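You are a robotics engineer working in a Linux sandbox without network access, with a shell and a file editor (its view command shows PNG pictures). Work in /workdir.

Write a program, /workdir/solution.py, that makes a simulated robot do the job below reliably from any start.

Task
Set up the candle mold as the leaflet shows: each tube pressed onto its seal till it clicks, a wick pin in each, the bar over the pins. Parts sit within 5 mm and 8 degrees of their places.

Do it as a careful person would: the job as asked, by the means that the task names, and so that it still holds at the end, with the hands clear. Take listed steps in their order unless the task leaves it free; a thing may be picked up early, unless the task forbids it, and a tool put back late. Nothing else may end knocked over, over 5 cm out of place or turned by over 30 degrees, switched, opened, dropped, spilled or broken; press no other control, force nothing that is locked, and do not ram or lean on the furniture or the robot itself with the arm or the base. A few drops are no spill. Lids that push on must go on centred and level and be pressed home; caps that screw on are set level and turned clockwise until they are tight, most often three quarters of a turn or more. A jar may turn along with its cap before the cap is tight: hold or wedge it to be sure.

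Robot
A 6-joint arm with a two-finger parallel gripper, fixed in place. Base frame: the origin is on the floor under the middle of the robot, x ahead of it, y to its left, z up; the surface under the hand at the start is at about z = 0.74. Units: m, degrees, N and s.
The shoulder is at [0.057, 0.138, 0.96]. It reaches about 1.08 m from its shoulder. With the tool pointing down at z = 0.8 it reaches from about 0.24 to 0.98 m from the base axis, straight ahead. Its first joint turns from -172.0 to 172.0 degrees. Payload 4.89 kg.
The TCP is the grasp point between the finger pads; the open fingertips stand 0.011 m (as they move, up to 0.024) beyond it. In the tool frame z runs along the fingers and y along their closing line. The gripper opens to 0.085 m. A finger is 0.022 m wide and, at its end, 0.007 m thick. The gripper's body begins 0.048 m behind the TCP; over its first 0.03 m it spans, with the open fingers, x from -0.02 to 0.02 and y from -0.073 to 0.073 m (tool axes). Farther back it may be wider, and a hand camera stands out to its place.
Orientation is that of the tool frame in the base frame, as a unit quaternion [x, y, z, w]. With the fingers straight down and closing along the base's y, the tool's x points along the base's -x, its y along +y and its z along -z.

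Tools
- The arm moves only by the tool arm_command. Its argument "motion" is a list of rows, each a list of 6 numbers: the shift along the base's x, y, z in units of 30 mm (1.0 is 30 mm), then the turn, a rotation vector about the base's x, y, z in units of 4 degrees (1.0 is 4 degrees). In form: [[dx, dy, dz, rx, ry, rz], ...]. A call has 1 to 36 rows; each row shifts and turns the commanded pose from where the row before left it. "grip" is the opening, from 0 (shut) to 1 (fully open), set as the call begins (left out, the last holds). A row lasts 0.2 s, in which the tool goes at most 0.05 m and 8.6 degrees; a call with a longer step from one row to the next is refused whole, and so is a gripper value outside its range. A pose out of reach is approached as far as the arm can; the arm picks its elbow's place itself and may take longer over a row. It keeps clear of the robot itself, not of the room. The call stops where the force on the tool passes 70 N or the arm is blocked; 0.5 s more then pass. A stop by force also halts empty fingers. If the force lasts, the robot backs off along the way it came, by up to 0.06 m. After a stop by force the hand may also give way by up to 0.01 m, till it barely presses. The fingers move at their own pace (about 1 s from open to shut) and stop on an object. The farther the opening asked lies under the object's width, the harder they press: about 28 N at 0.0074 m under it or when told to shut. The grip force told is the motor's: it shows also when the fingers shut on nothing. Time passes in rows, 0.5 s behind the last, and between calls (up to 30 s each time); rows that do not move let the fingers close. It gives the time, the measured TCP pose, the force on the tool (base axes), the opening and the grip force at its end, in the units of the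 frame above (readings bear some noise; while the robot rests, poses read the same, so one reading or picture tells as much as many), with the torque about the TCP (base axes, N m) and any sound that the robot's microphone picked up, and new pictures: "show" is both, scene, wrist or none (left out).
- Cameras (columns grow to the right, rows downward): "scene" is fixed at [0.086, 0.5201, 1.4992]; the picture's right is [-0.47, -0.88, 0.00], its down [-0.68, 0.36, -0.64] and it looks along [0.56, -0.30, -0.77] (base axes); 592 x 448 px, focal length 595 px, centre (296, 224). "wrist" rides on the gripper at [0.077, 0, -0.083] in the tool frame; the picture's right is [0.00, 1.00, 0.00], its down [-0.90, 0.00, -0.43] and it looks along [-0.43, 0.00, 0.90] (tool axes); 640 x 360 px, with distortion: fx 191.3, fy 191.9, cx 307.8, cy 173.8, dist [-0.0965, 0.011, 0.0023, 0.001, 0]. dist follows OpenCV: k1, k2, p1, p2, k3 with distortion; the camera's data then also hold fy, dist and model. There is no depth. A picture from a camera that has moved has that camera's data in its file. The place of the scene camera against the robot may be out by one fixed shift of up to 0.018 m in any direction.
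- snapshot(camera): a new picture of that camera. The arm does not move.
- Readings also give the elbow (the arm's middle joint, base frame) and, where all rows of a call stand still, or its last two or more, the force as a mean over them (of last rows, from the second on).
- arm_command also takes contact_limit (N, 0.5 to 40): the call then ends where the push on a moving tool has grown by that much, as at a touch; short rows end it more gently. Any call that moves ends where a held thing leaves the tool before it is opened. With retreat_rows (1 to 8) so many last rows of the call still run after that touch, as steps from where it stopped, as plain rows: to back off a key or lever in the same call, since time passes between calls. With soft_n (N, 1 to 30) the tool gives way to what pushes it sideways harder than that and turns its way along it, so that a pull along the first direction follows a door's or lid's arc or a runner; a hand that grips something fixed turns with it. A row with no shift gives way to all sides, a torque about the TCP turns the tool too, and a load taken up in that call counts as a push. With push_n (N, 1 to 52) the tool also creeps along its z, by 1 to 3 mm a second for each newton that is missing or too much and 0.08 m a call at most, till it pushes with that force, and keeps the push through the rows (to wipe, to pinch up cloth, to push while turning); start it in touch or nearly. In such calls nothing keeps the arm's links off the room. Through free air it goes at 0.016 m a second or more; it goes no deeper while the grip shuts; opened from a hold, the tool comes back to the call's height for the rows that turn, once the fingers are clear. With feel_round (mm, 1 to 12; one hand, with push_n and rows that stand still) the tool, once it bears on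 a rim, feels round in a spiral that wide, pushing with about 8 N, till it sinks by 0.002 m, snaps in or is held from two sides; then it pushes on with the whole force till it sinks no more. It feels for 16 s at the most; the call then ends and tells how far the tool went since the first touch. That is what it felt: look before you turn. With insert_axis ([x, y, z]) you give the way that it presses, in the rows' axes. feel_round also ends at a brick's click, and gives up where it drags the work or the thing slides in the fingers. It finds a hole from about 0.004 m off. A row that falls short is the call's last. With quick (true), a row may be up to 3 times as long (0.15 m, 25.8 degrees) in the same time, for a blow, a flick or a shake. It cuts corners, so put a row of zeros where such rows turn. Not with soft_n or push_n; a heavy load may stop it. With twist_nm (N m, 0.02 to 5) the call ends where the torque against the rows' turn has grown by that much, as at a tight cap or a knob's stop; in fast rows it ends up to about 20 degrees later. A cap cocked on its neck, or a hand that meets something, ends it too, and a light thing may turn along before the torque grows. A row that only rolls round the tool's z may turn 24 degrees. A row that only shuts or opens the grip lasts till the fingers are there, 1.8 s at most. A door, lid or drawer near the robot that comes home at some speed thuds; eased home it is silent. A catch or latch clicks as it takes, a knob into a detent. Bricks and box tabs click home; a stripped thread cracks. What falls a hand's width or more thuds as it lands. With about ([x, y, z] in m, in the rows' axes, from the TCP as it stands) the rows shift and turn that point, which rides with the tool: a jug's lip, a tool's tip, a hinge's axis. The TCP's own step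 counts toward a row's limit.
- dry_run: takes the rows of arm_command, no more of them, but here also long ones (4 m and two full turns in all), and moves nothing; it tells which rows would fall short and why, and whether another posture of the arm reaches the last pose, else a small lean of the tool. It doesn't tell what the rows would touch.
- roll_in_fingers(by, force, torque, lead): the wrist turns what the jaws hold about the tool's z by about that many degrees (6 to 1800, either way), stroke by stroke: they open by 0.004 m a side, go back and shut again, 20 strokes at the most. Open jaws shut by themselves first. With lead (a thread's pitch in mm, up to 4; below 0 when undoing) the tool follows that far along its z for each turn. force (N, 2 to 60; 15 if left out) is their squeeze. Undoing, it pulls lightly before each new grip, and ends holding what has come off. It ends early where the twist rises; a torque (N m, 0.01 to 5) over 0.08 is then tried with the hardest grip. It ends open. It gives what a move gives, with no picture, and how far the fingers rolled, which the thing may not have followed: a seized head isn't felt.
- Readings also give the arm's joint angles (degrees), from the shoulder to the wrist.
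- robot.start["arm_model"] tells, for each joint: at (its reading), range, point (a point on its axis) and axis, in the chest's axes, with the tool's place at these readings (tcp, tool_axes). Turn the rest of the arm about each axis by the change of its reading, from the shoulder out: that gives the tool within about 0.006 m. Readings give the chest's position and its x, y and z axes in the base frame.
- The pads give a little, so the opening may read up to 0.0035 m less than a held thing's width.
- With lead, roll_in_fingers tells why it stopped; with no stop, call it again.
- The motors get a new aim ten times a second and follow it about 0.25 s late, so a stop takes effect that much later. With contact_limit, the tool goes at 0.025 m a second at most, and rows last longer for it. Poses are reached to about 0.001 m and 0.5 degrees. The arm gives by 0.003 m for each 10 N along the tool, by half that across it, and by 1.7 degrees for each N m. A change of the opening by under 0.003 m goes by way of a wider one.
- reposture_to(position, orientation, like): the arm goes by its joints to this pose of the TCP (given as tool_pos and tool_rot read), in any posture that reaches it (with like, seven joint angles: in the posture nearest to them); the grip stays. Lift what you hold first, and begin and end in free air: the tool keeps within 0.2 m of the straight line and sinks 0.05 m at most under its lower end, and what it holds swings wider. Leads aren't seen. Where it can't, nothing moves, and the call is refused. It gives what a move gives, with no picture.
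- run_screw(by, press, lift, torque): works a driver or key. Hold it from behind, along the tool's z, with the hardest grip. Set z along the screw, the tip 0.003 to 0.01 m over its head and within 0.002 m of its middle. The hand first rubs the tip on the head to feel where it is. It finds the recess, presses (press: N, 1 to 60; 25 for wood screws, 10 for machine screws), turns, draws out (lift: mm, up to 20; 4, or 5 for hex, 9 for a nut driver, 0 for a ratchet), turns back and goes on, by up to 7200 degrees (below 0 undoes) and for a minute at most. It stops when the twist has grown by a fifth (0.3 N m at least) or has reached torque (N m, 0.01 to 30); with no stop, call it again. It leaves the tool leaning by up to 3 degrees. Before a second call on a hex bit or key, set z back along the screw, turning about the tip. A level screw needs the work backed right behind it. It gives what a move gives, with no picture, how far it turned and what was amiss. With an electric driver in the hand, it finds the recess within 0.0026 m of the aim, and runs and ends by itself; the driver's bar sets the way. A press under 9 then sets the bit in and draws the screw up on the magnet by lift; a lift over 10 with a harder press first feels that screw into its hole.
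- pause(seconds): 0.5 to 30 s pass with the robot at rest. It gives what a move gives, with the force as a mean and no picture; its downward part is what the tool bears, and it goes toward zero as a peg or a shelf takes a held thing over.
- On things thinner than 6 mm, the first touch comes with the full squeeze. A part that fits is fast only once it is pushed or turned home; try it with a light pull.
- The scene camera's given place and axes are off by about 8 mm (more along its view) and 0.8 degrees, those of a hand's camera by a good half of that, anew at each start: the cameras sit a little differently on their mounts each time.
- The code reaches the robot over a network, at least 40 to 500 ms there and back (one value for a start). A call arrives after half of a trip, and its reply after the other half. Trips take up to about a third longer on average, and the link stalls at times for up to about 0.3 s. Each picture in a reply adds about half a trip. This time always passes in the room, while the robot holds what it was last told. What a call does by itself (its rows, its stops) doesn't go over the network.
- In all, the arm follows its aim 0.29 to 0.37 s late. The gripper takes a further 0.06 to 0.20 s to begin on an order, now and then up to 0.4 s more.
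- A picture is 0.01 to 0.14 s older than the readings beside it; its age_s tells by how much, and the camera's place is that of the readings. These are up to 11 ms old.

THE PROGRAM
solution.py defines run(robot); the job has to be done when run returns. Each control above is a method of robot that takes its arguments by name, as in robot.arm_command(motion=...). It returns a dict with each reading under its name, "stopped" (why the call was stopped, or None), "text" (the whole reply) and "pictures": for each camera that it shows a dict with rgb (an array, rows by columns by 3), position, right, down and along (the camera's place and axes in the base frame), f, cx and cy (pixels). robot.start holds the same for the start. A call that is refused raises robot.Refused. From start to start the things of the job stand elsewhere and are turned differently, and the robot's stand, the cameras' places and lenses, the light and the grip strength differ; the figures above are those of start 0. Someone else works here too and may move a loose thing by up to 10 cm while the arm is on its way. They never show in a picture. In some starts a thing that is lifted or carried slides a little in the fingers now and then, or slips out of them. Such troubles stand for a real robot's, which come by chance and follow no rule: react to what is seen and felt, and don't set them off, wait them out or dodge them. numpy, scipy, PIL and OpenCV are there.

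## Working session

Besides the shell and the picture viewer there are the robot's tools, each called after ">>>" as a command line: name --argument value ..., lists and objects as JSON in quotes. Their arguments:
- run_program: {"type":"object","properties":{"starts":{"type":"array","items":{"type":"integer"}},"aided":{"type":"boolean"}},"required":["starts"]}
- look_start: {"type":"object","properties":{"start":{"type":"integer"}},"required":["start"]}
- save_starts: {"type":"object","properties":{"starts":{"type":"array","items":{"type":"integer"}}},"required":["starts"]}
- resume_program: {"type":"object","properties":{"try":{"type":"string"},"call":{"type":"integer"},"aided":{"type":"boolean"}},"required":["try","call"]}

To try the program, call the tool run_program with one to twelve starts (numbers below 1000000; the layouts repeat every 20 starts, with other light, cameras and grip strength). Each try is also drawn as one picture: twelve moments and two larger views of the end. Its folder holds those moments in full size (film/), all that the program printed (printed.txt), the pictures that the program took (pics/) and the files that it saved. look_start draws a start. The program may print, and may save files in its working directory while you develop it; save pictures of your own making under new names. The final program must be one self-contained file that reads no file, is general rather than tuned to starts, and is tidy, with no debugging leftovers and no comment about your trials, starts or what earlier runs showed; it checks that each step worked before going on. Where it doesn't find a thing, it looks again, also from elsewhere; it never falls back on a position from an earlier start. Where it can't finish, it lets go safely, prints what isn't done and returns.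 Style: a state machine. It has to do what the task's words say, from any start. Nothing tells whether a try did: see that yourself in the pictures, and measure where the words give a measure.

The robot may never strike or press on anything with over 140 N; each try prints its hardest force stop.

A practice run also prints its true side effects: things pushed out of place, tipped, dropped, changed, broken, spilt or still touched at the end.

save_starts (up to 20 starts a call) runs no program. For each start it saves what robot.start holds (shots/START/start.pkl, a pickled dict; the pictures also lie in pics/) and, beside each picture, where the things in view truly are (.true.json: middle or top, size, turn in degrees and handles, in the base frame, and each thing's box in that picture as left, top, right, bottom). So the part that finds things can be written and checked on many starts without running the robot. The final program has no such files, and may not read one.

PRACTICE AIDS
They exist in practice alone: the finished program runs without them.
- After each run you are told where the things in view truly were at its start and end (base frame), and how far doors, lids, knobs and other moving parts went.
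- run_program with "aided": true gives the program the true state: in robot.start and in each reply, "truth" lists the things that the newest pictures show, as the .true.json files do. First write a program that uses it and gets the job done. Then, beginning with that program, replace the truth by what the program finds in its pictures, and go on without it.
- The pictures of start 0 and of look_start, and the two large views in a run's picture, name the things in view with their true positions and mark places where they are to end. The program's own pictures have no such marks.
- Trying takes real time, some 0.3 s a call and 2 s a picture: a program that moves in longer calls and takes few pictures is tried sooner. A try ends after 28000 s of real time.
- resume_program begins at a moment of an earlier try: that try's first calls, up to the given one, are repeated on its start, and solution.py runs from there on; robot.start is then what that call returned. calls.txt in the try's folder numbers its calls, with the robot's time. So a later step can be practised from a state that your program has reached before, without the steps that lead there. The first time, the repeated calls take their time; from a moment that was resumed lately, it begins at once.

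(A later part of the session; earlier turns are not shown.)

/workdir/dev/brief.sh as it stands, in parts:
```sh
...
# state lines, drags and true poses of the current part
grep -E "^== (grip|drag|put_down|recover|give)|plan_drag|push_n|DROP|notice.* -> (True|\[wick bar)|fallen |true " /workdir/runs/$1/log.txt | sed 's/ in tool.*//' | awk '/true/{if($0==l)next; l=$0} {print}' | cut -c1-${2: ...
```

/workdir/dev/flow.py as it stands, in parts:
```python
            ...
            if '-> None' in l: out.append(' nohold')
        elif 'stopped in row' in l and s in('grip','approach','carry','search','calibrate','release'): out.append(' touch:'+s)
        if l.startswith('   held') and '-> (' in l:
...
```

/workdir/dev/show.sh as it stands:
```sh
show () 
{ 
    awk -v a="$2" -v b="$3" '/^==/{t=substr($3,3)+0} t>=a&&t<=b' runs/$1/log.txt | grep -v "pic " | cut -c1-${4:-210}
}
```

View /workdir/v/a.png

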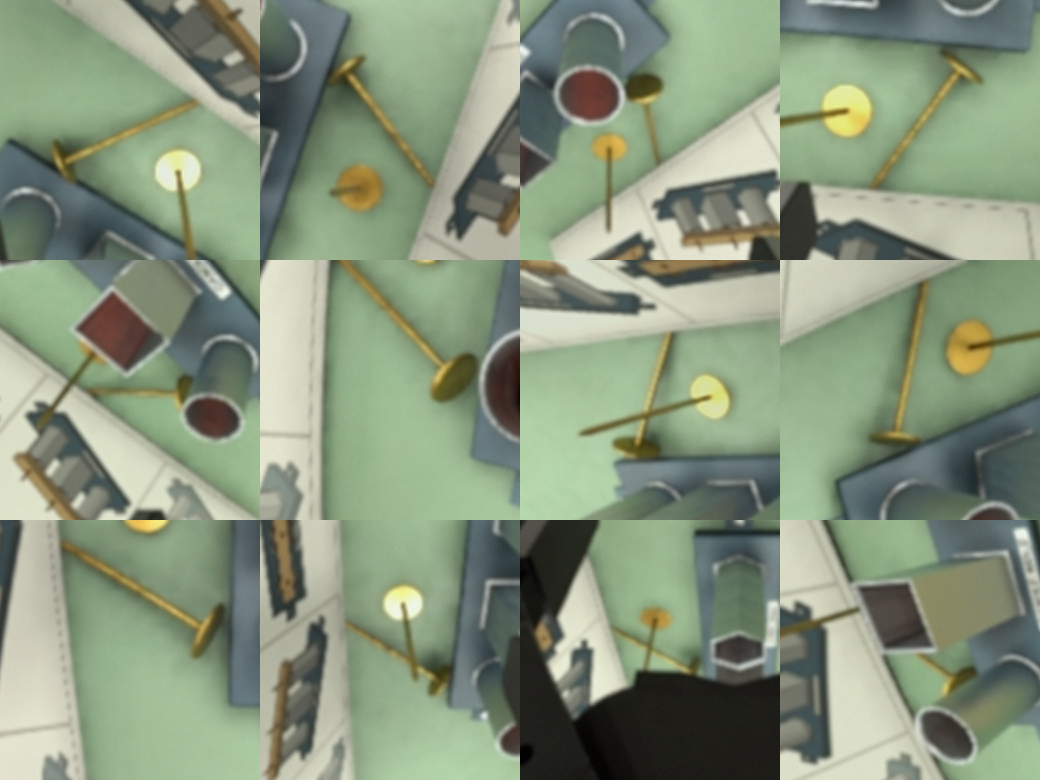

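```bash
cd /workdir; source dev/show.sh; show 031_start64 495 1130 200 | awk '/^==/{p=($2!="search")} p||/fallen \[/' | grep -vE "in place|notice|true" | sed 's/ in tool.*//; s/err.*F/F/; s/cpu=.*//; s/stopped in row/STOP/; s/: the force.*//' | uniq | head -100
```

```text
== grip t=507.5 
     #191 1 {'grip': 0.2588235294117647} [825.1 523.1 905.3] F [-0.3, -0.4, 0.5] g 0.0219  
     #192 9 {} [844.6 476.  817.7] F [0.4, -0.4, -0.6] g 0.0219  
     #195 13 {'contact_limit': 5} [855.4 455.8 771.7] F [0.7, 0.0, 0.6] g 0.0219  
     #196 1 {'grip': 0.0} [855.3 455.5 770.9] F [0.1, -0.4, -0.1] g 0.004  
     #197 5 {} [854.5 455.1 783.2] F [-0.6, -0.3, -1.1] g 0.004  
== put_down t=522.4 
   rests_for -> [wick pin [583.6 264.6 738.4] y-44.9 t0.0, wick pin [535.  246.1 756.2] y112.9 t91.1]
     #198 29 {} [630.4 245.  804.9] F [0.2, -0.1, -1.5] g 0.004  
   bring_over -> True
     #199 16 {'contact_limit': 2.5} [628.6 243.1 772.7] F [-0.5, -0.4, -0.1] g 0.004  STOP 10
     #200 9 {'contact_limit': 2.5} [628.9 243.3 769.2] F [-0.1, -0.7, -0.8] g 0.004  STOP 4
     #201 9 {'contact_limit': 2.5} [629.1 243.2 766.8] F [-0.4, 0.3, 0.5] g 0.004  STOP 4
     #202 8 {'contact_limit': 2.5} [628.8 242.6 766.4] F [0.7, -0.1, 0.2] g 0.004  STOP 3
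== release t=536.0 
     #203 1 {'grip': 0.2588235294117647} [629.  243.5 766.6] F [0.4, 0.7, 0.5] g 0.0221  
     #204 12 {} [627.8 246.4 906.3] F [-0.7, -0.6, 0.2] g 0.0221  
== choose t=540.6 
== choose t=552.5 
   fallen [562.2 219.  754.6] y111.4 t99.7 seen [ 74. 100.] found [69. 93.] [48. 78.]
   fallen [958.4 107.5 739.7] y92.1 t1.6 seen [78. 72.] found [98. 92.] [85. 87.]
   fallen [953.1 234.9 739.3] y139.1 t0.4 seen [79. 72.] found [98. 95.] [78. 92.]
   fallen [562.1 218.6 754.5] y111.4 t98.8 seen [100. 100.] found [62. 95.] [48. 82.]
== choose t=649.9 
   rests_for -> [wick pin [527.1 208.  738.4] y-44.9 t0.0, wick pin [478.7 190.7 756.6] y111.4 t98.8]
   plan -> [inf, None]
   plan -> [6.8208, [601.4 225.  769.9] y19.7 t159.3]
== approach t=649.9 
   plan -> [6.8208, [601.4 225.  769.9] y19.7 t159.3]
     #237 56 {'grip': 1.0} [615.3 187.3 898.3] F [0.1, -0.2, -1.0] g 0.0852  
   plan -> [5.4125, [601.4 225.  769.9] y19.7 t159.3]
== grip t=664.5 
     #238 1 {'grip': 0.2588235294117647} [615.2 187.3 898.3] F [0.1, 0.7, 0.6] g 0.0215  
     #239 8 {} [606.3 212.1 814.3] F [-0.2, 0.6, 0.2] g 0.0215  
     #243 11 {'contact_limit': 5} [603.2 224.5 770.7] F [-0.3, 0.6, 0.6] g 0.0215  
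     #245 1 {'grip': 0.0} [601.3 225.  770.1] F [-0.7, -0.2, -0.7] g 0.0046  
     #246 5 {} [601.5 225.4 782.3] F [-0.9, -0.9, -1.0] g 0.0046  
== put_down t=679.5 
   rests_for -> [wick pin [583.6 264.6 738.4] y-44.9 t0.0, wick pin [535.2 247.4 756.6] y111.4 t98.8]
     #247 14 {} [518.5 197.8 801.5] F [0.1, 0.2, -0.5] g 0.0046  
   bring_over -> True
     #248 15 {'contact_limit': 2.5} [518.5 197.5 769.8] F [0.3, -0.5, 1.6] g 0.0046  STOP 10
     #249 9 {'contact_limit': 2.5} [518.5 197.5 769.8] F [1.0, -0.5, 0.9] g 0.0046  STOP 3
== release t=687.1 
     #250 1 {'grip': 0.26588235294117646} [518.4 197.5 769.8] F [0.0, -0.5, 0.2] g 0.0228  
     #251 12 {} [531.2 151.5 910.8] F [0.5, -0.1, 0.1] g 0.0228  
== choose t=691.7 
== choose t=710.4 
   fallen [479.4 191.1 756.8] y151.4 t100.7 seen [67. 70.] found [67. 97.] [48. 82.]
   fallen [958.2 107.6 739.9] y-160.6 t1.3 seen [71. 62.] found [99. 89.] [83. 85.]
   fallen [953.7 235.  739. ] y134.1 t0.1 seen [67. 62.] found [100.  93.] [82. 92.]
   fallen [479.6 190.7 756.2] y149.4 t99.9 seen [100. 100.] found [58. 93.] [43. 81.]
== choose t=804.4 
   rests_for -> [wick pin [498.8 236.3 738.4] y-44.9 t0.0, wick pin [450.4 219.5 758.5] y149.4 t99.9]
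   plan -> [5.6942, [525.3 202.1 769. ] y23.6 t148.1]
== approach t=804.4 
   plan -> [5.6942, [525.3 202.1 769. ] y23.6 t148.1]
     #285 57 {'grip': 1.0} [533.7 177.2 893.7] F [0.4, 0.0, -0.6] g 0.0853  
   plan -> [5.0711, [525.3 202.1 769. ] y23.6 t148.1]
== grip t=818.2 
     #286 1 {'grip': 0.2588235294117647} [533.7 177.2 893.7] F [0.7, 0.5, 0.2] g 0.0217  
     #287 8 {} [528.2 192.1 814.9] F [-0.2, 0.7, 0.5] g 0.0217  
     #290 11 {'contact_limit': 5} [526.6 201.5 768.7] F [0.0, -0.7, -0.1] g 0.0217  STOP 11
== recover t=828.1 
     #291 12 {} [534.6 175.9 910.7] F [0.2, 0.9, -0.7] g 0.0217  
== choose t=831.3 
== choose t=850.2 
   fallen [480.2 191.8 754.5] y112.4 t99.3 seen [67. 69.] found [74. 99.] [56. 88.]
   fallen [958.4 107.6 739.8] y-168.5 t1.3 seen [67. 62.] found [94. 84.] [82. 79.]
   fallen [953.6 235.  738.9] y-167.1 t0.1 seen [67. 62.] found [97. 93.] [79. 92.]
   fallen [479.5 190.9 756.7] y113.0 t100.3 seen [100. 100.] found [58. 91.] [46. 78.]
== choose t=946.1 
   rests_for -> [wick pin [527.2 151.4 738.4] y-44.9 t0.0, wick pin [478.8 134.8 759.2] y113.0 t100.3]
   plan -> [inf, None]
   plan -> [6.7678, [519.6 195.5 770.5] y18.9 t155.0]
== approach t=946.1 
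   plan -> [6.7678, [519.6 195.5 770.5] y18.9 t155.0]
     #325 57 {'grip': 1.0} [530.2 151.6 899.2] F [0.6, -0.7, -0.6] g 0.0854  
   plan -> [5.4153, [519.6 195.5 770.5] y18.9 t155.0]
== grip t=961.6 
     #326 1 {'grip': 0.2588235294117647} [530.2 151.7 899.2] F [0.5, -0.2, 0.4] g 0.0225  
     #327 8 {} [522.2 184.6 817.8] F [-0.9, -0.1, 0.0] g 0.0225  
     #333 12 {'contact_limit': 5} [517.8 196.7 770.3] F [0.0, 1.1, 1.1] g 0.0225  
     #339 1 {'grip': 0.0} [519.6 195.9 770.9] F [0.1, 0.4, 1.9] g 0.0037  
     #340 5 {} [519.6 195.9 783.2] F [0.5, 2.0, -0.7] g 0.0037  
== put_down t=983.0 
   rests_for -> [wick pin [527.2 151.4 738.4] y-44.9 t0.0, wick pin [478.8 134.8 759.2] y113.0 t100.3]
     #341 13 {} [517.4 143.4 804. ] F [0.4, 0.0, -0.7] g 0.0037  
   bring_over -> True
     #342 16 {'contact_limit': 2.5} [517.7 144.5 772.3] F [0.2, -0.6, 1.4] g 0.0037  STOP 10
     #343 9 {'contact_limit': 2.5} [517.5 144.2 772.3] F [0.5, 0.5, 0.9] g 0.0037  STOP 3
== release t=990.8 
     #344 1 {'grip': 0.2588235294117647} [517.5 144.2 772.3] F [0.2, -0.5, 0.7] g 0.0218  
     #345 12 {} [524.9 125.3 909.7] F [0.7, 0.2, 1.1] g 0.0218  
== choose t=995.4 
== choose t=1013.9 
   fallen [479.  133.3 755.8] y-171.6 t100.1 seen [67. 67.] found [63. 93.] [50. 80.]
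   fallen [958.2 107.4 739.7] y140.2 t1.0 seen [69. 62.] found [96. 91.] [85. 86.]
   fallen [953.1 234.7 739.5] y154.1 t0.3 seen [56. 47.] found [98. 99.] [84. 98.]
   fallen [478.9 133.2 755.8] y-171.7 t100.0 seen [100. 100.] found [57. 92.] [45. 76.]
```

```bash
cd /workdir && ls && wc -l src/*.py && cat dev/build.sh && cat src/a_core.py
```

```text
__pycache__
dev
log.txt
pics
runs
shots
solution.py
src
src_v1
src_v2
start0
v
  285 src/a_core.py
  208 src/b_fit.py
  147 src/c_fallen.py
  131 src/c_find.py
  129 src/d_space.py
   83 src/e_arm.py
  688 src/f_job.py
 1671 total
#!/bin/bash
cd /workdir; cat src/a_core.py src/b_fit.py src/c_find.py src/c_fallen.py src/d_space.py src/e_arm.py src/f_job.py > solution.py
[ "$1" = final ] || cat dev/trace.py >> solution.py
[ "$1" = fault ] && { echo "$2" >> solution.py; cat dev/fault.py >> solution.py; }
python -m py_compile solution.py
"""Sets up the candle mold: a tube on each seal, a wick pin in each tube, the bar over the pins.

The hand camera is first calibrated on the mold's base. Each part is then found by fitting its
outline to the pictures, gripped where a model of the hand has room, measured again in the
fingers, set in its place by touch, and checked in a new picture.
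Units are metres, degrees and newtons; poses are 4 x 4 matrices in the robot's base frame.
"""
import collections
import enum
import itertools
import re
from dataclasses import dataclass, replace

import cv2
import numpy as np
from scipy.ndimage import gaussian_filter1d, map_coordinates, maximum_filter, uniform_filter
from scipy.spatial.transform import Rotation

# The kit. A part's frame lies in the middle of its underside, with z up.
TABLE_Z = 0.74
PLATE = (0.234, 0.079, 0.012)
LABEL = (0.071, 0.010, -0.033)
SEAL_PITCH, SEAL_WIDTH, SEAL_HEIGHT = 0.075, 0.035, 0.008
SHAPES = ("round", "square", "six-sided")
SIDES = {"round": 32, "square": 4, "six-sided": 6}
TUBE_WIDTH, TUBE_HEIGHT = 0.040, 0.075
MOUTH_WIDTH, RIM_WIDTH = 0.0376, 0.0393
FLANGE_WIDTH, FLANGE_OUTSIDE, FLANGE_HEIGHT = 0.0417, 0.044, 0.004
PIN_HEIGHT, FOOT_WIDTH, FOOT_HEIGHT, ROD_WIDTH = 0.104, 0.033, 0.002, 0.004
BAR = (0.210, 0.024, 0.014)
HOLE_WIDTH = 0.007
LEAFLET = (0.420, 0.193, 0.265)
LEAFLET_LEAN = 0.140

UP = np.array([0.0, 0.0, 1.0])
TOOL_DOWN = np.diag([-1.0, 1.0, -1.0])
FULL_OPENING, FINGER_WIDTH = 0.085, 0.022
CAMERA_IN_TOOL = np.array([0.077, 0.0, -0.083])


# ---------------------------------------------------------------- poses

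def turn(vector):
    """The rotation matrix of a rotation vector in degrees."""
    return Rotation.from_rotvec(vector, degrees=True).as_matrix()


def turn_between(start, end):
    return Rotation.from_matrix(end[:3, :3] @ start[:3, :3].T).as_rotvec(degrees=True)


def make_pose(position, rotation=np.eye(3)):
    pose = np.eye(4)
    pose[:3, :3], pose[:3, 3] = rotation, position
    return pose


def upright(position, yaw=0.0):
    return make_pose(position, turn(UP * yaw))


def tool_pose(position, yaw, pitch=0.0):
    """Fingers down; a positive pitch swings the camera's side of the hand up."""
    return make_pose(position, turn(UP * yaw) @ TOOL_DOWN @ turn([0, pitch, 0]))


def shifted(pose, shift):
    return make_pose(pose[:3, 3] + shift, pose[:3, :3])


def at_height(pose, z):
    return shifted(pose, UP * (z - pose[2, 3]))


def apply(pose, points):
    return np.asarray(points) @ pose[:3, :3].T + pose[:3, 3]


def inverse(pose):
    return make_pose(-pose[:3, :3].T @ pose[:3, 3], pose[:3, :3].T)


def yaw_of(pose):
    return np.degrees(np.arctan2(pose[1, 0], pose[0, 0]))


def tilt_of(pose):
    return np.degrees(np.arccos(np.clip(pose[2, 2], -1, 1)))


def wrap(angle, period=360.0):
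    return (angle + period / 2) % period - period / 2


def apart(a, b):
    """The level distance between two poses."""
    return np.linalg.norm(a[:2, 3] - b[:2, 3])


def unit(vectors):
    return vectors / np.maximum(np.linalg.norm(vectors, axis=-1, keepdims=True), 1e-12)


def polygon(sides, width, z):
    """The corners of a regular polygon with flats facing along y, this wide across them."""
    angles = np.pi / 2 + (np.arange(sides) + 0.5) * 2 * np.pi / sides
    radius = width / 2 / np.cos(np.pi / sides)
    return np.c_[radius * np.cos(angles), radius * np.sin(angles), np.full(sides, z)]


def rectangle(length, width, z):
    return np.array([[1, 1, 0], [-1, 1, 0], [-1, -1, 0], [1, -1, 0]]) * [length / 2, width / 2, 0] + UP * z


# ---------------------------------------------------------------- the hand and the arm

def way_out(tool):
    """The most upward direction in which the open fingers slide off what stands between them."""
    return unit(UP - tool[2, 1] * tool[:3, 1])


def finger_reach(opening):
    """How far the fingertips stand beyond the TCP."""
    return np.sqrt(0.0575 ** 2 - (opening / 2 - 0.0057) ** 2) - 0.033


def hand_spheres(opening, with_body=True):
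    """Spheres (x, y, z, radius) in the tool frame that fill the gripper at this opening."""
    half, tip = opening / 2, finger_reach(opening)
    knuckle = 0.8 * (1 - opening / FULL_OPENING) - 0.13
    inner, outer = (half + 0.0075, tip - 0.0445), (half + 0.0255, tip - 0.051)
    crank = (0.0306 + 0.0318 * np.cos(knuckle), -0.0835 + 0.0318 * np.sin(knuckle))
    links = [((half + 0.0037, tip - 0.0037), (half + 0.0037, tip - 0.036), 0.0037, 0.011),
             ((half + 0.0090, tip - 0.0220), inner, 0.005, 0.011),
             ((half + 0.0090, tip - 0.0360), outer, 0.006, 0.0135),
             (outer, crank, 0.007, 0.0135),
             (crank, (0.0306, -0.0835), 0.008, 0.0135),
             (inner, (0.0132, -0.0775), 0.006, 0.0195)]
    spheres = []
    for start, end, radius, width in links:
        count = int(np.linalg.norm(np.subtract(end, start)) / (1.2 * radius)) + 2
        for (y, z), x, side in itertools.product(np.linspace(start, end, count), (-1, 0, 1), (-1, 1)):
            spheres.append((x * (width - radius), side * y, z, radius))
    spheres += [(x, y, -0.078, 0.014) for x in (-0.014, 0, 0.014) for y in (-0.024, -0.008, 0.008, 0.024)]
    if with_body:
        spheres += [(0, 0, z, 0.042) for z in np.arange(-0.105, -0.29, -0.025)]
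        boxes = ((0.050, -0.120), (0.072, -0.100), (0.090, -0.095), (0.086, -0.114), (-0.042, -0.100), (-0.042, -0.120))
        spheres += [(x, y, z, 0.018) for x, z in boxes for y in (-0.009, 0.009)]
    return np.array(spheres)


class Kinematics:
    """The arm's elbow-up posture for tool poses: whether it exists above the table, and where the links lie."""
    UPPER_ARM, FOREARM, SIDE, WRIST, HAND = 0.425, 0.392, 0.134, 0.100, 0.242
    HEADROOM = 0.06

    def __init__(self, start):
        self.shoulder = np.add(start["chest position"], start["arm_model"]["point"][0])

    def solve(self, poses):
        """For each pose: whether it is reached, the first and last joint's angle, the links' spheres."""
        poses = np.asarray(poses).reshape(-1, 4, 4)
        tool_x, tool_z = poses[:, :3, 0], poses[:, :3, 2]
        centre = poses[:, :3, 3] - self.HAND * tool_z
        offset = centre - self.shoulder
        radius = np.hypot(offset[:, 0], offset[:, 1])
        swing = np.arctan2(offset[:, 1], offset[:, 0]) - np.arcsin(np.minimum(self.SIDE / radius, 1))
        side = np.c_[-np.sin(swing), np.cos(swing), 0 * swing]
        forward = unit(np.cross(tool_z, side))
        wrist = centre - self.WRIST * forward - self.SIDE * side
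        span = np.linalg.norm(wrist - self.shoulder, axis=1, keepdims=True)
        along = unit(wrist - self.shoulder)
        foot = (span ** 2 + self.UPPER_ARM ** 2 - self.FOREARM ** 2) / (2 * span)
        rise = np.sqrt(np.maximum(self.UPPER_ARM ** 2 - foot ** 2, 0))
        elbow = self.shoulder + foot * along + rise * np.cross(along, side)
        roll = np.degrees(np.arctan2((np.cross(-forward, tool_x) * tool_z).sum(1), -(forward * tool_x).sum(1)))
        reached = ((span[:, 0] < self.UPPER_ARM + self.FOREARM - 0.012) & (span[:, 0] > 0.2) & (radius > 0.27)
                   & (np.abs(roll) < 165) & (np.abs((tool_z * side).sum(1)) < 0.85))
        links = [(centre + 0.015 * forward, centre - (self.WRIST + 0.02) * forward, 0.045, 5),
                 (wrist + self.SIDE * side, wrist - 0.015 * side, 0.043, 5),
                 (wrist, elbow, 0.047, 10),
                 (elbow + 0.138 * side, (elbow + self.shoulder) / 2 + 0.138 * side, 0.062, 5)]
        spheres = np.stack([np.c_[a + t * (b - a), np.full(len(a), r)]
                            for a, b, r, n in links for t in np.linspace(0, 1, n)], 1)
        reached &= (spheres[..., 2] - spheres[..., 3]).min(1) > TABLE_Z + self.HEADROOM
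        return reached, np.degrees(swing), roll, spheres


# ---------------------------------------------------------------- pictures

class View:
    """One picture with its camera, colour-balanced on the table."""
    TABLE_COLOUR = np.array([160.0, 190.0, 150.0], np.float32)

    def __init__(self, picture, correction=np.zeros(6), tool=None, opening=FULL_OPENING):
        axes = np.array([picture["right"], picture["down"], picture["along"]]).T
        self.given = make_pose(picture["position"], Rotation.from_matrix(axes).as_matrix())
        self.focal = np.array([picture["f"], picture.get("fy", picture["f"])])
        self.centre = np.array([picture["cx"], picture["cy"]]) - 0.5
        self.distortion = np.array(picture.get("dist", np.zeros(5)), float)
        self.tool, self.opening = tool, opening
        rgb = picture["rgb"].astype(np.float32)
        green = rgb[..., 1] > 1.05 * np.maximum(rgb[..., 0], rgb[..., 2]) + 3
        if green.mean() > 0.03:
            rgb *= self.TABLE_COLOUR / np.percentile(rgb[green], 60, axis=0).astype(np.float32)
        self.rgb = rgb
        self.correct(correction)

    def correct(self, correction):
        """Applies a correction of the camera's place: a shift and a turn in its own axes."""
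        self.pose = self.given @ make_pose(correction[:3], turn(correction[3:]))
        self.eye = self.pose[:3, 3]
        self.clear = np.zeros(self.rgb.shape[:2], np.uint8)
        self.clear[3:-3, 3:-3] = 1
        if self.tool is not None:
            spheres = hand_spheres(self.opening, with_body=False)
            centres = apply(self.tool, spheres[:, :3])
            for pixel, radius in zip(self.project(centres), spheres[:, 3] * self.scale(centres)):
                cv2.circle(self.clear, np.round(pixel).astype(int), int(radius + 2), 0, -1)

    def project(self, points):
        local = (np.asarray(points) - self.eye) @ self.pose[:3, :3]
        depth = np.maximum(local[..., 2], 1e-3)
        x, y = local[..., 0] / depth, local[..., 1] / depth
        k1, k2, p1, p2, k3 = self.distortion
        r2 = np.minimum(x * x + y * y, 9.0)
        gain = 1 + r2 * (k1 + r2 * (k2 + r2 * k3))
        pixels = np.stack([x * gain + 2 * p1 * x * y + p2 * (r2 + 2 * x * x),
                           y * gain + p1 * (r2 + 2 * y * y) + 2 * p2 * x * y], -1)
        return np.where((r2 < 9.0)[..., None], pixels * self.focal + self.centre, -1e3)

    def scale(self, points):
        """Pixels a metre at these points."""
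        return self.focal[0] / np.maximum((np.asarray(points) - self.eye) @ self.pose[:3, 2], 0.02)

    def on_plane(self, pixels, z):
        """Where the pixels' rays meet a level plane; not a number where they miss it."""
        matrix = np.array([[self.focal[0], 0, self.centre[0]], [0, self.focal[1], self.centre[1]], [0, 0, 1]])
        flat = cv2.undistortPointsIter(np.array(pixels, float).reshape(-1, 1, 2), matrix, self.distortion,
                                       None, None, (cv2.TERM_CRITERIA_COUNT, 30, 0)).reshape(-1, 2)
        rays = np.c_[flat, np.ones(len(flat))] @ self.pose[:3, :3].T
        return self.eye + rays * ((z - self.eye[2]) / np.where(rays[:, 2] < -0.05, rays[:, 2], np.nan))[:, None]

    def shows(self, pixels):
        """Which pixels lie in the picture and are not hidden by the fingers."""
        height, width = self.clear.shape
        index = np.round(pixels).astype(int)
        return self.clear[np.clip(index[..., 1], 0, height - 1), np.clip(index[..., 0], 0, width - 1)] > 0

    def colours(self, pixels):
        return np.stack([map_coordinates(self.rgb[..., c], [pixels[..., 1], pixels[..., 0]], order=1, mode="nearest")
                         for c in range(3)], -1)


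def is_red(rgb):
    return (rgb[..., 0] > 1.55 * rgb[..., 1]) & (rgb[..., 0] > 1.6 * rgb[..., 2]) & (rgb[..., 0] > 70)


def is_blue(rgb):
    return (rgb[..., 2] > 1.08 * rgb[..., 0]) & (rgb[..., 2] > 0.92 * rgb[..., 1])


def is_table(rgb):
    return (rgb[..., 1] > 1.08 * rgb[..., 0]) & (rgb[..., 1] > 1.13 * rgb[..., 2]) & (rgb[..., 1] > 70)


def find_base(view):
    """The base's rough pose, from three red seals in a row on a blue plate on the table, or None."""
    top = TABLE_Z + PLATE[2] + SEAL_HEIGHT / 2
    count, _, stats, pixels = cv2.connectedComponentsWithStats(is_red(view.rgb).astype(np.uint8))
    spots = [(point, area) for point, area in zip(view.on_plane(pixels, top), stats[:, cv2.CC_STAT_AREA])
             if area > 25 and 0.25 < area / (SEAL_WIDTH * view.scale(point)) ** 2 < 1.8]
    plate = np.array([[x, y, PLATE[2]] for x in (-0.105, -0.0375, 0.0375, 0.105) for y in (-0.02, 0, 0.02)])
    around = np.array([[x, y, 0] for x in np.linspace(-0.12, 0.12, 9) for y in (-0.065, 0.06)])
    label = np.array([[x, LABEL[2] + y, PLATE[2]] for x in np.linspace(-0.03, 0.03, 9) for y in (-0.003, 0, 0.003)])
    best, best_score = None, 1.0
    for (a, _), (b, _), (c, _) in itertools.permutations(spots, 3):
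        if abs(np.linalg.norm(c - a) / (2 * SEAL_PITCH) - 1) > 0.12 or np.linalg.norm((a + c) / 2 - b) > 0.007:
            continue
        pose = at_height(upright((a + b + c) / 3, np.degrees(np.arctan2(c[1] - a[1], c[0] - a[0]))), TABLE_Z)
        on_plate, on_table, on_label = (view.colours(view.project(apply(pose, p))) for p in (plate, around, label))
        score = is_blue(on_plate).mean() + is_table(on_table).mean() + on_label[:, 0].mean() / 500
        if is_blue(on_plate).mean() > 0.5 and is_table(on_table).mean() > 0.4 and score > best_score:
            best, best_score = pose, score
    return best
```

```bash
cd /workdir && cat src/b_fit.py src/c_find.py
```

```text
# ---------------------------------------------------------------- outlines and their fit

@dataclass
class Edge:
    """Points of a part's outline. One of the colour mixes drops outward there, or peaks in a line of this width."""
    points: np.ndarray
    tangents: np.ndarray
    mixes: list
    contrast: float
    width: float = 0.0
    inside: np.ndarray = None

    def only(self, chosen):
        return replace(self, points=self.points[chosen], tangents=self.tangents[chosen], inside=self.inside[chosen])


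@dataclass
class Match:
    """A fitted pose. For each edge: the share in sight, of that the share found, and how closely it fits (0 to 1)."""
    pose: np.ndarray
    seen: np.ndarray
    found: np.ndarray
    closeness: np.ndarray
    correction: np.ndarray


def trace(corners, spacing, mixes=(), contrast=0, width=0.0):
    """The edge along a closed convex loop of corners."""
    sides = np.roll(corners, -1, 0) - corners
    counts = np.maximum(np.round(np.linalg.norm(sides, axis=1) / spacing), 1).astype(int)
    index = np.repeat(np.arange(len(corners)), counts)
    share = (np.arange(len(index)) - (np.cumsum(counts) - counts)[index] + 0.5) / counts[index]
    return Edge(corners[index] + sides[index] * share[:, None], unit(sides[index]), mixes, contrast, width,
                np.tile(corners.mean(0), (len(index), 1)))


def joined(edges):
    """One edge of several that look alike."""
    return replace(edges[0], **{name: np.vstack([getattr(edge, name) for edge in edges])
                                for name in ("points", "tangents", "inside")})


def facing(edge, eye):
    """How squarely the outer wall along a level edge faces the eye, from -1 to 1."""
    return (np.cross(edge.tangents, UP) * unit(eye - edge.points)).sum(1)


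def silhouette(corners, eye):
    """The loop of a convex body's corners that bounds it as seen from the eye."""
    rays = corners - eye
    along = unit(rays.mean(0))
    right = unit(np.cross(along, [0.61, 0.79, 0.03]))
    flat = np.c_[rays @ right, rays @ np.cross(along, right)] / np.maximum(rays @ along, 1e-3)[:, None]
    return corners[cv2.convexHull((1000 * flat).astype(np.float32), returnPoints=False).ravel()]


def seal_offset(shape):
    return np.array([(SHAPES.index(shape) - 1) * SEAL_PITCH, 0, 0])


def base_outline(eye):
    edges = []
    for shape in SHAPES:
        rings = ((SEAL_WIDTH, 0), (SEAL_WIDTH, SEAL_HEIGHT - 0.003), (SEAL_WIDTH - 0.005, SEAL_HEIGHT))
        seal = np.vstack([polygon(SIDES[shape], width, PLATE[2] + z) for width, z in rings]) + seal_offset(shape)
        edges.append(trace(silhouette(seal, eye), 0.003, [(0.35, 0, -1)], 5))
    edges.append(trace(rectangle(LABEL[0], LABEL[1], PLATE[2]) + [0, LABEL[2], 0], 0.004, [(0, 1, 0)], 10))
    plate = np.vstack([rectangle(*PLATE[:2], z) for z in (0, PLATE[2] - 0.001)])
    return edges + [trace(silhouette(plate, eye), 0.008, [(0, -1, 0.95)], 3)]


def tube_outline(shape):
    """The step from the dark inside to the rim, the bright rim, and the near side of the foot's flange."""
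    sides, extra = SIDES[shape], 0.0007 if shape == "round" else 0
    mouth = trace(polygon(sides, MOUTH_WIDTH + extra, TUBE_HEIGHT - 0.001), 0.004, [(-0.3, -0.4, -0.3)], 7)
    rim = trace(polygon(sides, RIM_WIDTH + extra, TUBE_HEIGHT - 0.001), 0.004, [(0.4, 0, 0.6)], 5, 0.002)
    flange = trace(polygon(sides, FLANGE_WIDTH, 0.002), 0.004, [(0.4, 0, 0.6)], 5, 0.002)

    def outline(eye):
        return [mouth, rim, flange.only(facing(flange, eye) > 0.05)]
    return outline


def pin_outline(eye):
    """The brass foot and the rod."""
    rod = np.outer(np.linspace(0.025, PIN_HEIGHT - 0.008, 16), UP)
    return [trace(polygon(32, FOOT_WIDTH, FOOT_HEIGHT), 0.004, [(0.8, 0.2, -1), (0.6, 0, 0)], 9),
            Edge(rod, np.tile(UP, (len(rod), 1)), [(0.3, 0.2, -1)], 5, ROD_WIDTH)]


def pin_top_outline(eye):
    """The end of the rod, which stands out of the tube and the bar."""
    rod = np.outer(np.linspace(PIN_HEIGHT - 0.02, PIN_HEIGHT - 0.005, 8), UP)
    return [Edge(rod, np.tile(UP, (len(rod), 1)), [(0.5, 0.3, -1)], 6, ROD_WIDTH)]


def bar_outline(eye):
    """The top face and its three holes."""
    holes = [trace(polygon(12, HOLE_WIDTH, BAR[2]) + seal_offset(shape), 0.004, [(-1, 0, 0.4)], 7) for shape in SHAPES]
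    return [trace(rectangle(*BAR), 0.005, [(1, -0.2, -0.6)], 7), joined(holes)]


def leaflet_face():
    half, _, height = LEAFLET[0] / 2, *LEAFLET[1:]
    return np.array([[-half, 0, 0], [half, 0, 0], [half, LEAFLET_LEAN, height], [-half, LEAFLET_LEAN, height]])


def leaflet_outline(eye):
    return [trace(leaflet_face(), 0.01, [(1, 0, 0)], 8)]


def search_edge(view, edge, pose, reach):
    """Looks across an edge, up to reach pixels: its points in sight, how far off it lies, and if it shows."""
    points = apply(pose, edge.points)
    pixels = view.project(points)
    in_sight = view.shows(pixels)
    points, pixels = points[in_sight], pixels[in_sight]
    if not len(points):
        return points, np.zeros((0, 3)), np.zeros(0), np.zeros(0, bool)
    moves = (view.project(points[:, None] + 1e-4 * np.eye(3)) - pixels[:, None]) / 1e-4
    tangents = unit(np.einsum("ni,nij->nj", edge.tangents[in_sight] @ pose[:3, :3].T, moves))
    normals = tangents[:, ::-1] * [1, -1]
    if not edge.width:
        normals *= np.sign(((pixels - view.project(apply(pose, edge.inside[in_sight]))) * normals).sum(1))[:, None]
    blur = max(0.7, 0.42 * edge.width * np.median(view.scale(points)))
    steps = np.arange(-np.ceil(reach + 3 * blur), np.ceil(reach + 3 * blur) + 0.1, 0.5)
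    profiles = view.colours(pixels[:, None] + normals[:, None] * steps[:, None]) @ np.transpose(edge.mixes)
    profiles -= profiles.mean(1, keepdims=True)
    order = 2 if edge.width else 1
    response = -gaussian_filter1d(profiles, 2 * blur, axis=1, order=order, mode="nearest").min(2) * (2 * blur) ** order
    peaks = np.zeros_like(response)
    peaks[:, 1:-1] = (response[:, 1:-1] >= response[:, :-2]) & (response[:, 1:-1] > response[:, 2:])
    ranked = peaks * response * (np.abs(steps) <= reach) * np.exp(-0.5 * (steps / reach) ** 2)
    rows, best = np.arange(len(points)), np.clip(ranked.argmax(1), 1, len(steps) - 2)
    before, top, after = (response[rows, best + k] for k in (-1, 0, 1))
    offsets = steps[best] + 0.25 * np.clip((before - after) / np.minimum(before - 2 * top + after, -1e-6), -1, 1)
    shown = (ranked[rows, best] > 0) & (top > 0.7 * edge.contrast)
    return points, np.einsum("nij,nj->ni", moves, normals), offsets, shown


def without_blur(errors):
    """An edge's errors in pixels, less the small common part that a soft picture causes."""
    return errors - np.clip(np.median(errors), -0.8, 0.8) if len(errors) > 10 else errors


def fit(outline, pose, views, freedom, reaches=(5, 3, 2, 1.5), axes=np.eye(3), pivot=None, camera_freedom=None):
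    """Moves a pose till its outline lies on the pictures' edges.

    freedom: how far it may be off, as three shifts along the axes and three turns about the pivot.
    With camera_freedom, a correction of the camera's place that all views share is fitted too.
    """
    pivot = pose[:3, 3] if pivot is None else pivot
    freedom = np.r_[freedom, np.zeros(6) if camera_freedom is None else camera_freedom]
    start, total = pose, np.zeros(12)
    for reach in reaches:
        slopes, offsets, slack, tally = [], [], [], []
        for view in views:
            edges = outline(apply(inverse(pose), view.eye))
            for edge in edges:
                points, normals, offset, shown = search_edge(view, edge, pose, reach)
                camera = view.given[:3, :3]
                slope = np.c_[normals @ axes, np.radians(np.cross(points - pivot - axes @ total[:3], normals)) @ axes,
                              -normals @ camera, -np.radians(np.cross(points - view.eye, normals)) @ camera]
                slopes.append(slope[shown] * freedom)
                offsets.append(offset[shown])
                slack.append(0.6 + 0.0004 * view.scale(points[shown]))
                tally.append((len(edge.points), len(points), shown.sum()))
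        slopes, offsets, step = np.vstack(slopes), np.concatenate(offsets), np.zeros(12)
        for spread in (reach, reach / 2, reach / 3, reach / 4):
            weights = 3 / (1 + ((offsets - slopes @ step) / spread) ** 2) ** 2
            step = np.linalg.solve((slopes.T * weights) @ slopes + np.eye(12),
                                   (slopes.T * weights) @ offsets - total / np.maximum(freedom, 1e-12))
        total += step * freedom
        rotation = turn(axes @ total[3:6])
        pose = make_pose(pivot + axes @ total[:3] + rotation @ (start[:3, 3] - pivot), rotation @ start[:3, :3])
        if camera_freedom is not None:
            for view in views:
                view.correct(total[6:])
    tally = np.array(tally)
    ends = np.cumsum(tally[:-1, 2])
    errors = [np.abs(without_blur(error)) / allowed
              for error, allowed in zip(np.split(offsets - slopes @ step, ends), slack)]
    columns = tally[:, 0], tally[:, 1], [(e < 1).sum() for e in errors], [np.exp(-2 * e ** 2).sum() for e in errors]
    count, seen, found, closeness = (np.reshape(column, (len(views), -1)).sum(0) for column in columns)
    return Match(pose, seen / np.maximum(count, 1), *np.array([found, closeness]) / np.maximum(seen, 1), total[6:])


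def find_leaflet(views, base):
    """The pose of the leaflet's lower edge, looked for behind the base, or None."""
    face = leaflet_face()
    border = trace(face, 0.025)
    outward = np.cross(border.tangents, unit(np.cross(face[1] - face[0], face[3] - face[0])))
    places = list(itertools.product(np.arange(-0.2, 0.21, 0.015), np.arange(0.07, 0.30, 0.01), range(-16, 17, 4)))
    poses = base @ np.array([upright([x, y, 0], yaw) for x, y, yaw in places])
    score = np.zeros(len(poses))
    for view in views:
        paper = (view.rgb.min(2) > 0.75 * view.rgb.max(2)) & (view.rgb[..., 0] > 0.98 * view.rgb[..., 1])
        paper &= view.rgb[..., 1] > 175
        sides = []
        for points in (border.points - 0.01 * outward, border.points + 0.012 * outward):
            pixels = view.project(np.einsum("pij,nj->pni", poses[:, :3, :3], points) + poses[:, None, :3, 3])
            on_paper = map_coordinates(paper.astype(float), [pixels[..., 1], pixels[..., 0]], order=0)
            sides.append((on_paper, view.shows(pixels)))
        score += ((sides[0][0] - sides[1][0]) * (sides[0][1] & sides[1][1])).mean(1)
    match = fit(leaflet_outline, poses[score.argmax()], views, (0.01, 0.01, 0, 0, 0, 5), (8, 5, 3, 3))
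    return match.pose if score.max() > 0.12 * len(views) else None


# ---------------------------------------------------------------- the parts

@dataclass(eq=False)
class Kind:
    """A kind of part. period: the turn after which it looks the same, 0 for any turn.

    loops: its convex pieces as (corners, height). sure: the shares of its first two edges that must show.
    """
    name: str
    outline: object
    loops: list
    period: float
    width: float
    height: float
    sure: tuple


TUBES = [Kind(f"{shape} tube", tube_outline(shape), [(polygon(min(SIDES[shape], 12), FLANGE_WIDTH, 0), TUBE_HEIGHT)],
              period, TUBE_WIDTH, TUBE_HEIGHT, (0.55, 0.55)) for shape, period in zip(SHAPES, (0, 90, 60))]
PIN = Kind("wick pin", pin_outline, [(polygon(8, FOOT_WIDTH, 0), FOOT_HEIGHT), (polygon(6, ROD_WIDTH, 0), PIN_HEIGHT)],
           0, ROD_WIDTH, PIN_HEIGHT, (0.45, 0.45))
WICK_BAR = Kind("wick bar", bar_outline, [(rectangle(*BAR[:2], 0), BAR[2])], 180, BAR[1], BAR[2], (0.6, 0.4))


@dataclass(eq=False)
class Part:
    kind: Kind
    pose: np.ndarray
    quality: float = 1.0
    fallen: bool = False

    @property
    def middle(self):
        return apply(self.pose, UP * self.kind.height / 2)


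def is_sure(kind, match):
    return match.seen[0] > 0.25 and (match.found[:2] > kind.sure).all()


def is_as_expected(match):
    """A milder test, for a close picture of a part whose place is known."""
    return match.seen[0] > 0.25 and match.found[:2].min() > 0.35 and np.sort(match.found)[-2:].mean() > 0.6


def likely_places(kind, views, frame, extent, count):
    """Upright poses around a frame where the kind's first edge lies on steps of colour in the pictures."""
    cell = 0.002
    edge = kind.outline(UP)[0]
    xs, ys = (np.arange(-half, half, cell) for half in extent)
    points = apply(frame, np.stack(np.broadcast_arrays(xs, ys[:, None], edge.points[0, 2]), -1))
    slopes, weights = np.zeros((2, len(ys), len(xs)), np.float32), np.zeros((len(ys), len(xs)), np.float32)
    for view in views:
        pixels = view.project(points).astype(np.float32)
        level = cv2.remap(view.rgb @ np.float32(edge.mixes[0]), pixels, None, cv2.INTER_LINEAR)
        slope = np.array(np.gradient(cv2.GaussianBlur(level, (0, 0), 0.7)))[::-1]
        weight = view.shows(pixels) * np.clip(view.scale(points) / 250 - 0.7, 0, 1)
        slopes += weight * slope / (np.hypot(*slope) + 0.5 * edge.contrast)
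        weights += weight
    slopes /= np.maximum(weights, 0.5)
    size = int(np.linalg.norm(edge.points[:, :2], axis=1).max() / cell) + 3
    yaws = np.arange(0, kind.period or 1, 150 / size)
    scores = np.zeros((len(yaws), len(ys), len(xs)), np.float32)
    for score, yaw in zip(scores, yaws):
        spots = np.round(edge.points @ turn(UP * yaw).T / cell).astype(int) + size
        inward = np.cross(UP, edge.tangents) @ turn(UP * yaw).T
        for slope, component in zip(slopes, inward.T):
            kernel = np.zeros((2 * size + 1, 2 * size + 1), np.float32)
            np.add.at(kernel, (spots[:, 1], spots[:, 0]), component / len(spots))
            score += cv2.filter2D(slope, -1, kernel, borderType=cv2.BORDER_CONSTANT)
    best, best_yaw = scores.max(0), yaws[scores.argmax(0)]
    peaks = np.argwhere((best == maximum_filter(best, 15)) & (best > 0.3))
    peaks = sorted(peaks, key=lambda peak: -best[tuple(peak)])[:count]
    return [frame @ upright([xs[j], ys[i], 0], best_yaw[i, j]) for i, j in peaks]


def fit_standing(kind, pose, views):
    return fit(kind.outline, pose, views, (0.005, 0.005, 0, 0, 0, 8 if kind.period else 0), (4, 2.5, 1.5))


def find_standing(kinds, views, frame, extent, may_stand):
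    """The parts that stand upright around a frame, the best fitting first, no two in one place."""
    def sure_parts(guesses):
        matches = [(kind, fit_standing(kind, pose, views)) for kind, pose in guesses if may_stand(pose)]
        return [Part(kind, match.pose, match.closeness[:2].mean()) for kind, match in matches if is_sure(kind, match)]

    offers = sure_parts((kind, pose) for kind in kinds
                        for pose in likely_places(kind, views, frame, extent, 9 if kind is PIN else 4))
    offers += sure_parts([(kind, tube.pose @ upright(np.zeros(3), yaw))
                          for tube in offers if tube.kind in TUBES for kind in TUBES if kind in kinds
                          and not any(other.kind is kind and apart(other.pose, tube.pose) < 0.01 for other in offers)
                          for yaw in np.arange(0, kind.period or 1, 20)])
    parts = []
    for offer in sorted(offers, key=lambda offer: -offer.quality):
        alike = sum(part.kind is offer.kind for part in parts)
        if alike < (3 if offer.kind is PIN else 1) and all(apart(part.pose, offer.pose) > 0.02 for part in parts):
            parts.append(offer)
    return parts


def between_pads(kind, hold):
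    """A part's pose in the tool frame, moved onto the plane midway between the pads."""
    return shifted(hold, apply(hold, UP * kind.height / 2) * [0, -1, 0])


def fit_held(kind, hold, view):
    """Where a part sits in the fingers now, given where it sat before, or None. Both are poses in the tool frame.

    Between flat pads it can only slide along them, mostly downward, and swing about their closing line.
    """
    closing, tcp = view.tool[:3, 1], view.tool[:3, 3]
    axes = np.c_[np.cross(closing, way_out(view.tool)), closing, way_out(view.tool)]

    def attempt(shift, sink, swing, freedom, reaches):
        guess = make_pose(tcp + axes @ [shift, 0, -sink], turn(closing * swing)) @ shifted(view.tool @ hold, -tcp)
        return fit(kind.outline, guess, [view], freedom, reaches, axes, tcp)

    def quality(match):
        return (match.closeness * match.seen).mean()

    kept = attempt(0, 0, 0, (0.0003, 0.0005, 0.003, 0.3, 0.3 if kind is PIN else 1.0, 0.5), (4, 2.5, 1.5, 1.5))
    if not (is_as_expected(kept) and kept.found.mean() > 0.75):
        sinks = [attempt(0, sink, 0, (0.0005, 0.0005, 0.004, 0.3, 0.5, 0.5), (6, 4, 2.5, 1.5))
                 for sink in np.arange(-0.012, 0.037, 0.004)]
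        swings = [attempt(*guess, (0.003, 0.0005, 0.004, 0.3, 5, 0.5), (8, 5, 3, 1.5))
                  for guess in itertools.product((-0.004, 0.004), (0, 0.008, 0.016), range(-21, 22, 7))]
        for other in (max(sinks, key=quality), max(swings, key=quality)):
            kept = other if quality(other) > quality(kept) + 0.08 else kept
    return between_pads(kind, inverse(view.tool) @ kept.pose) if is_as_expected(kept) else None
```

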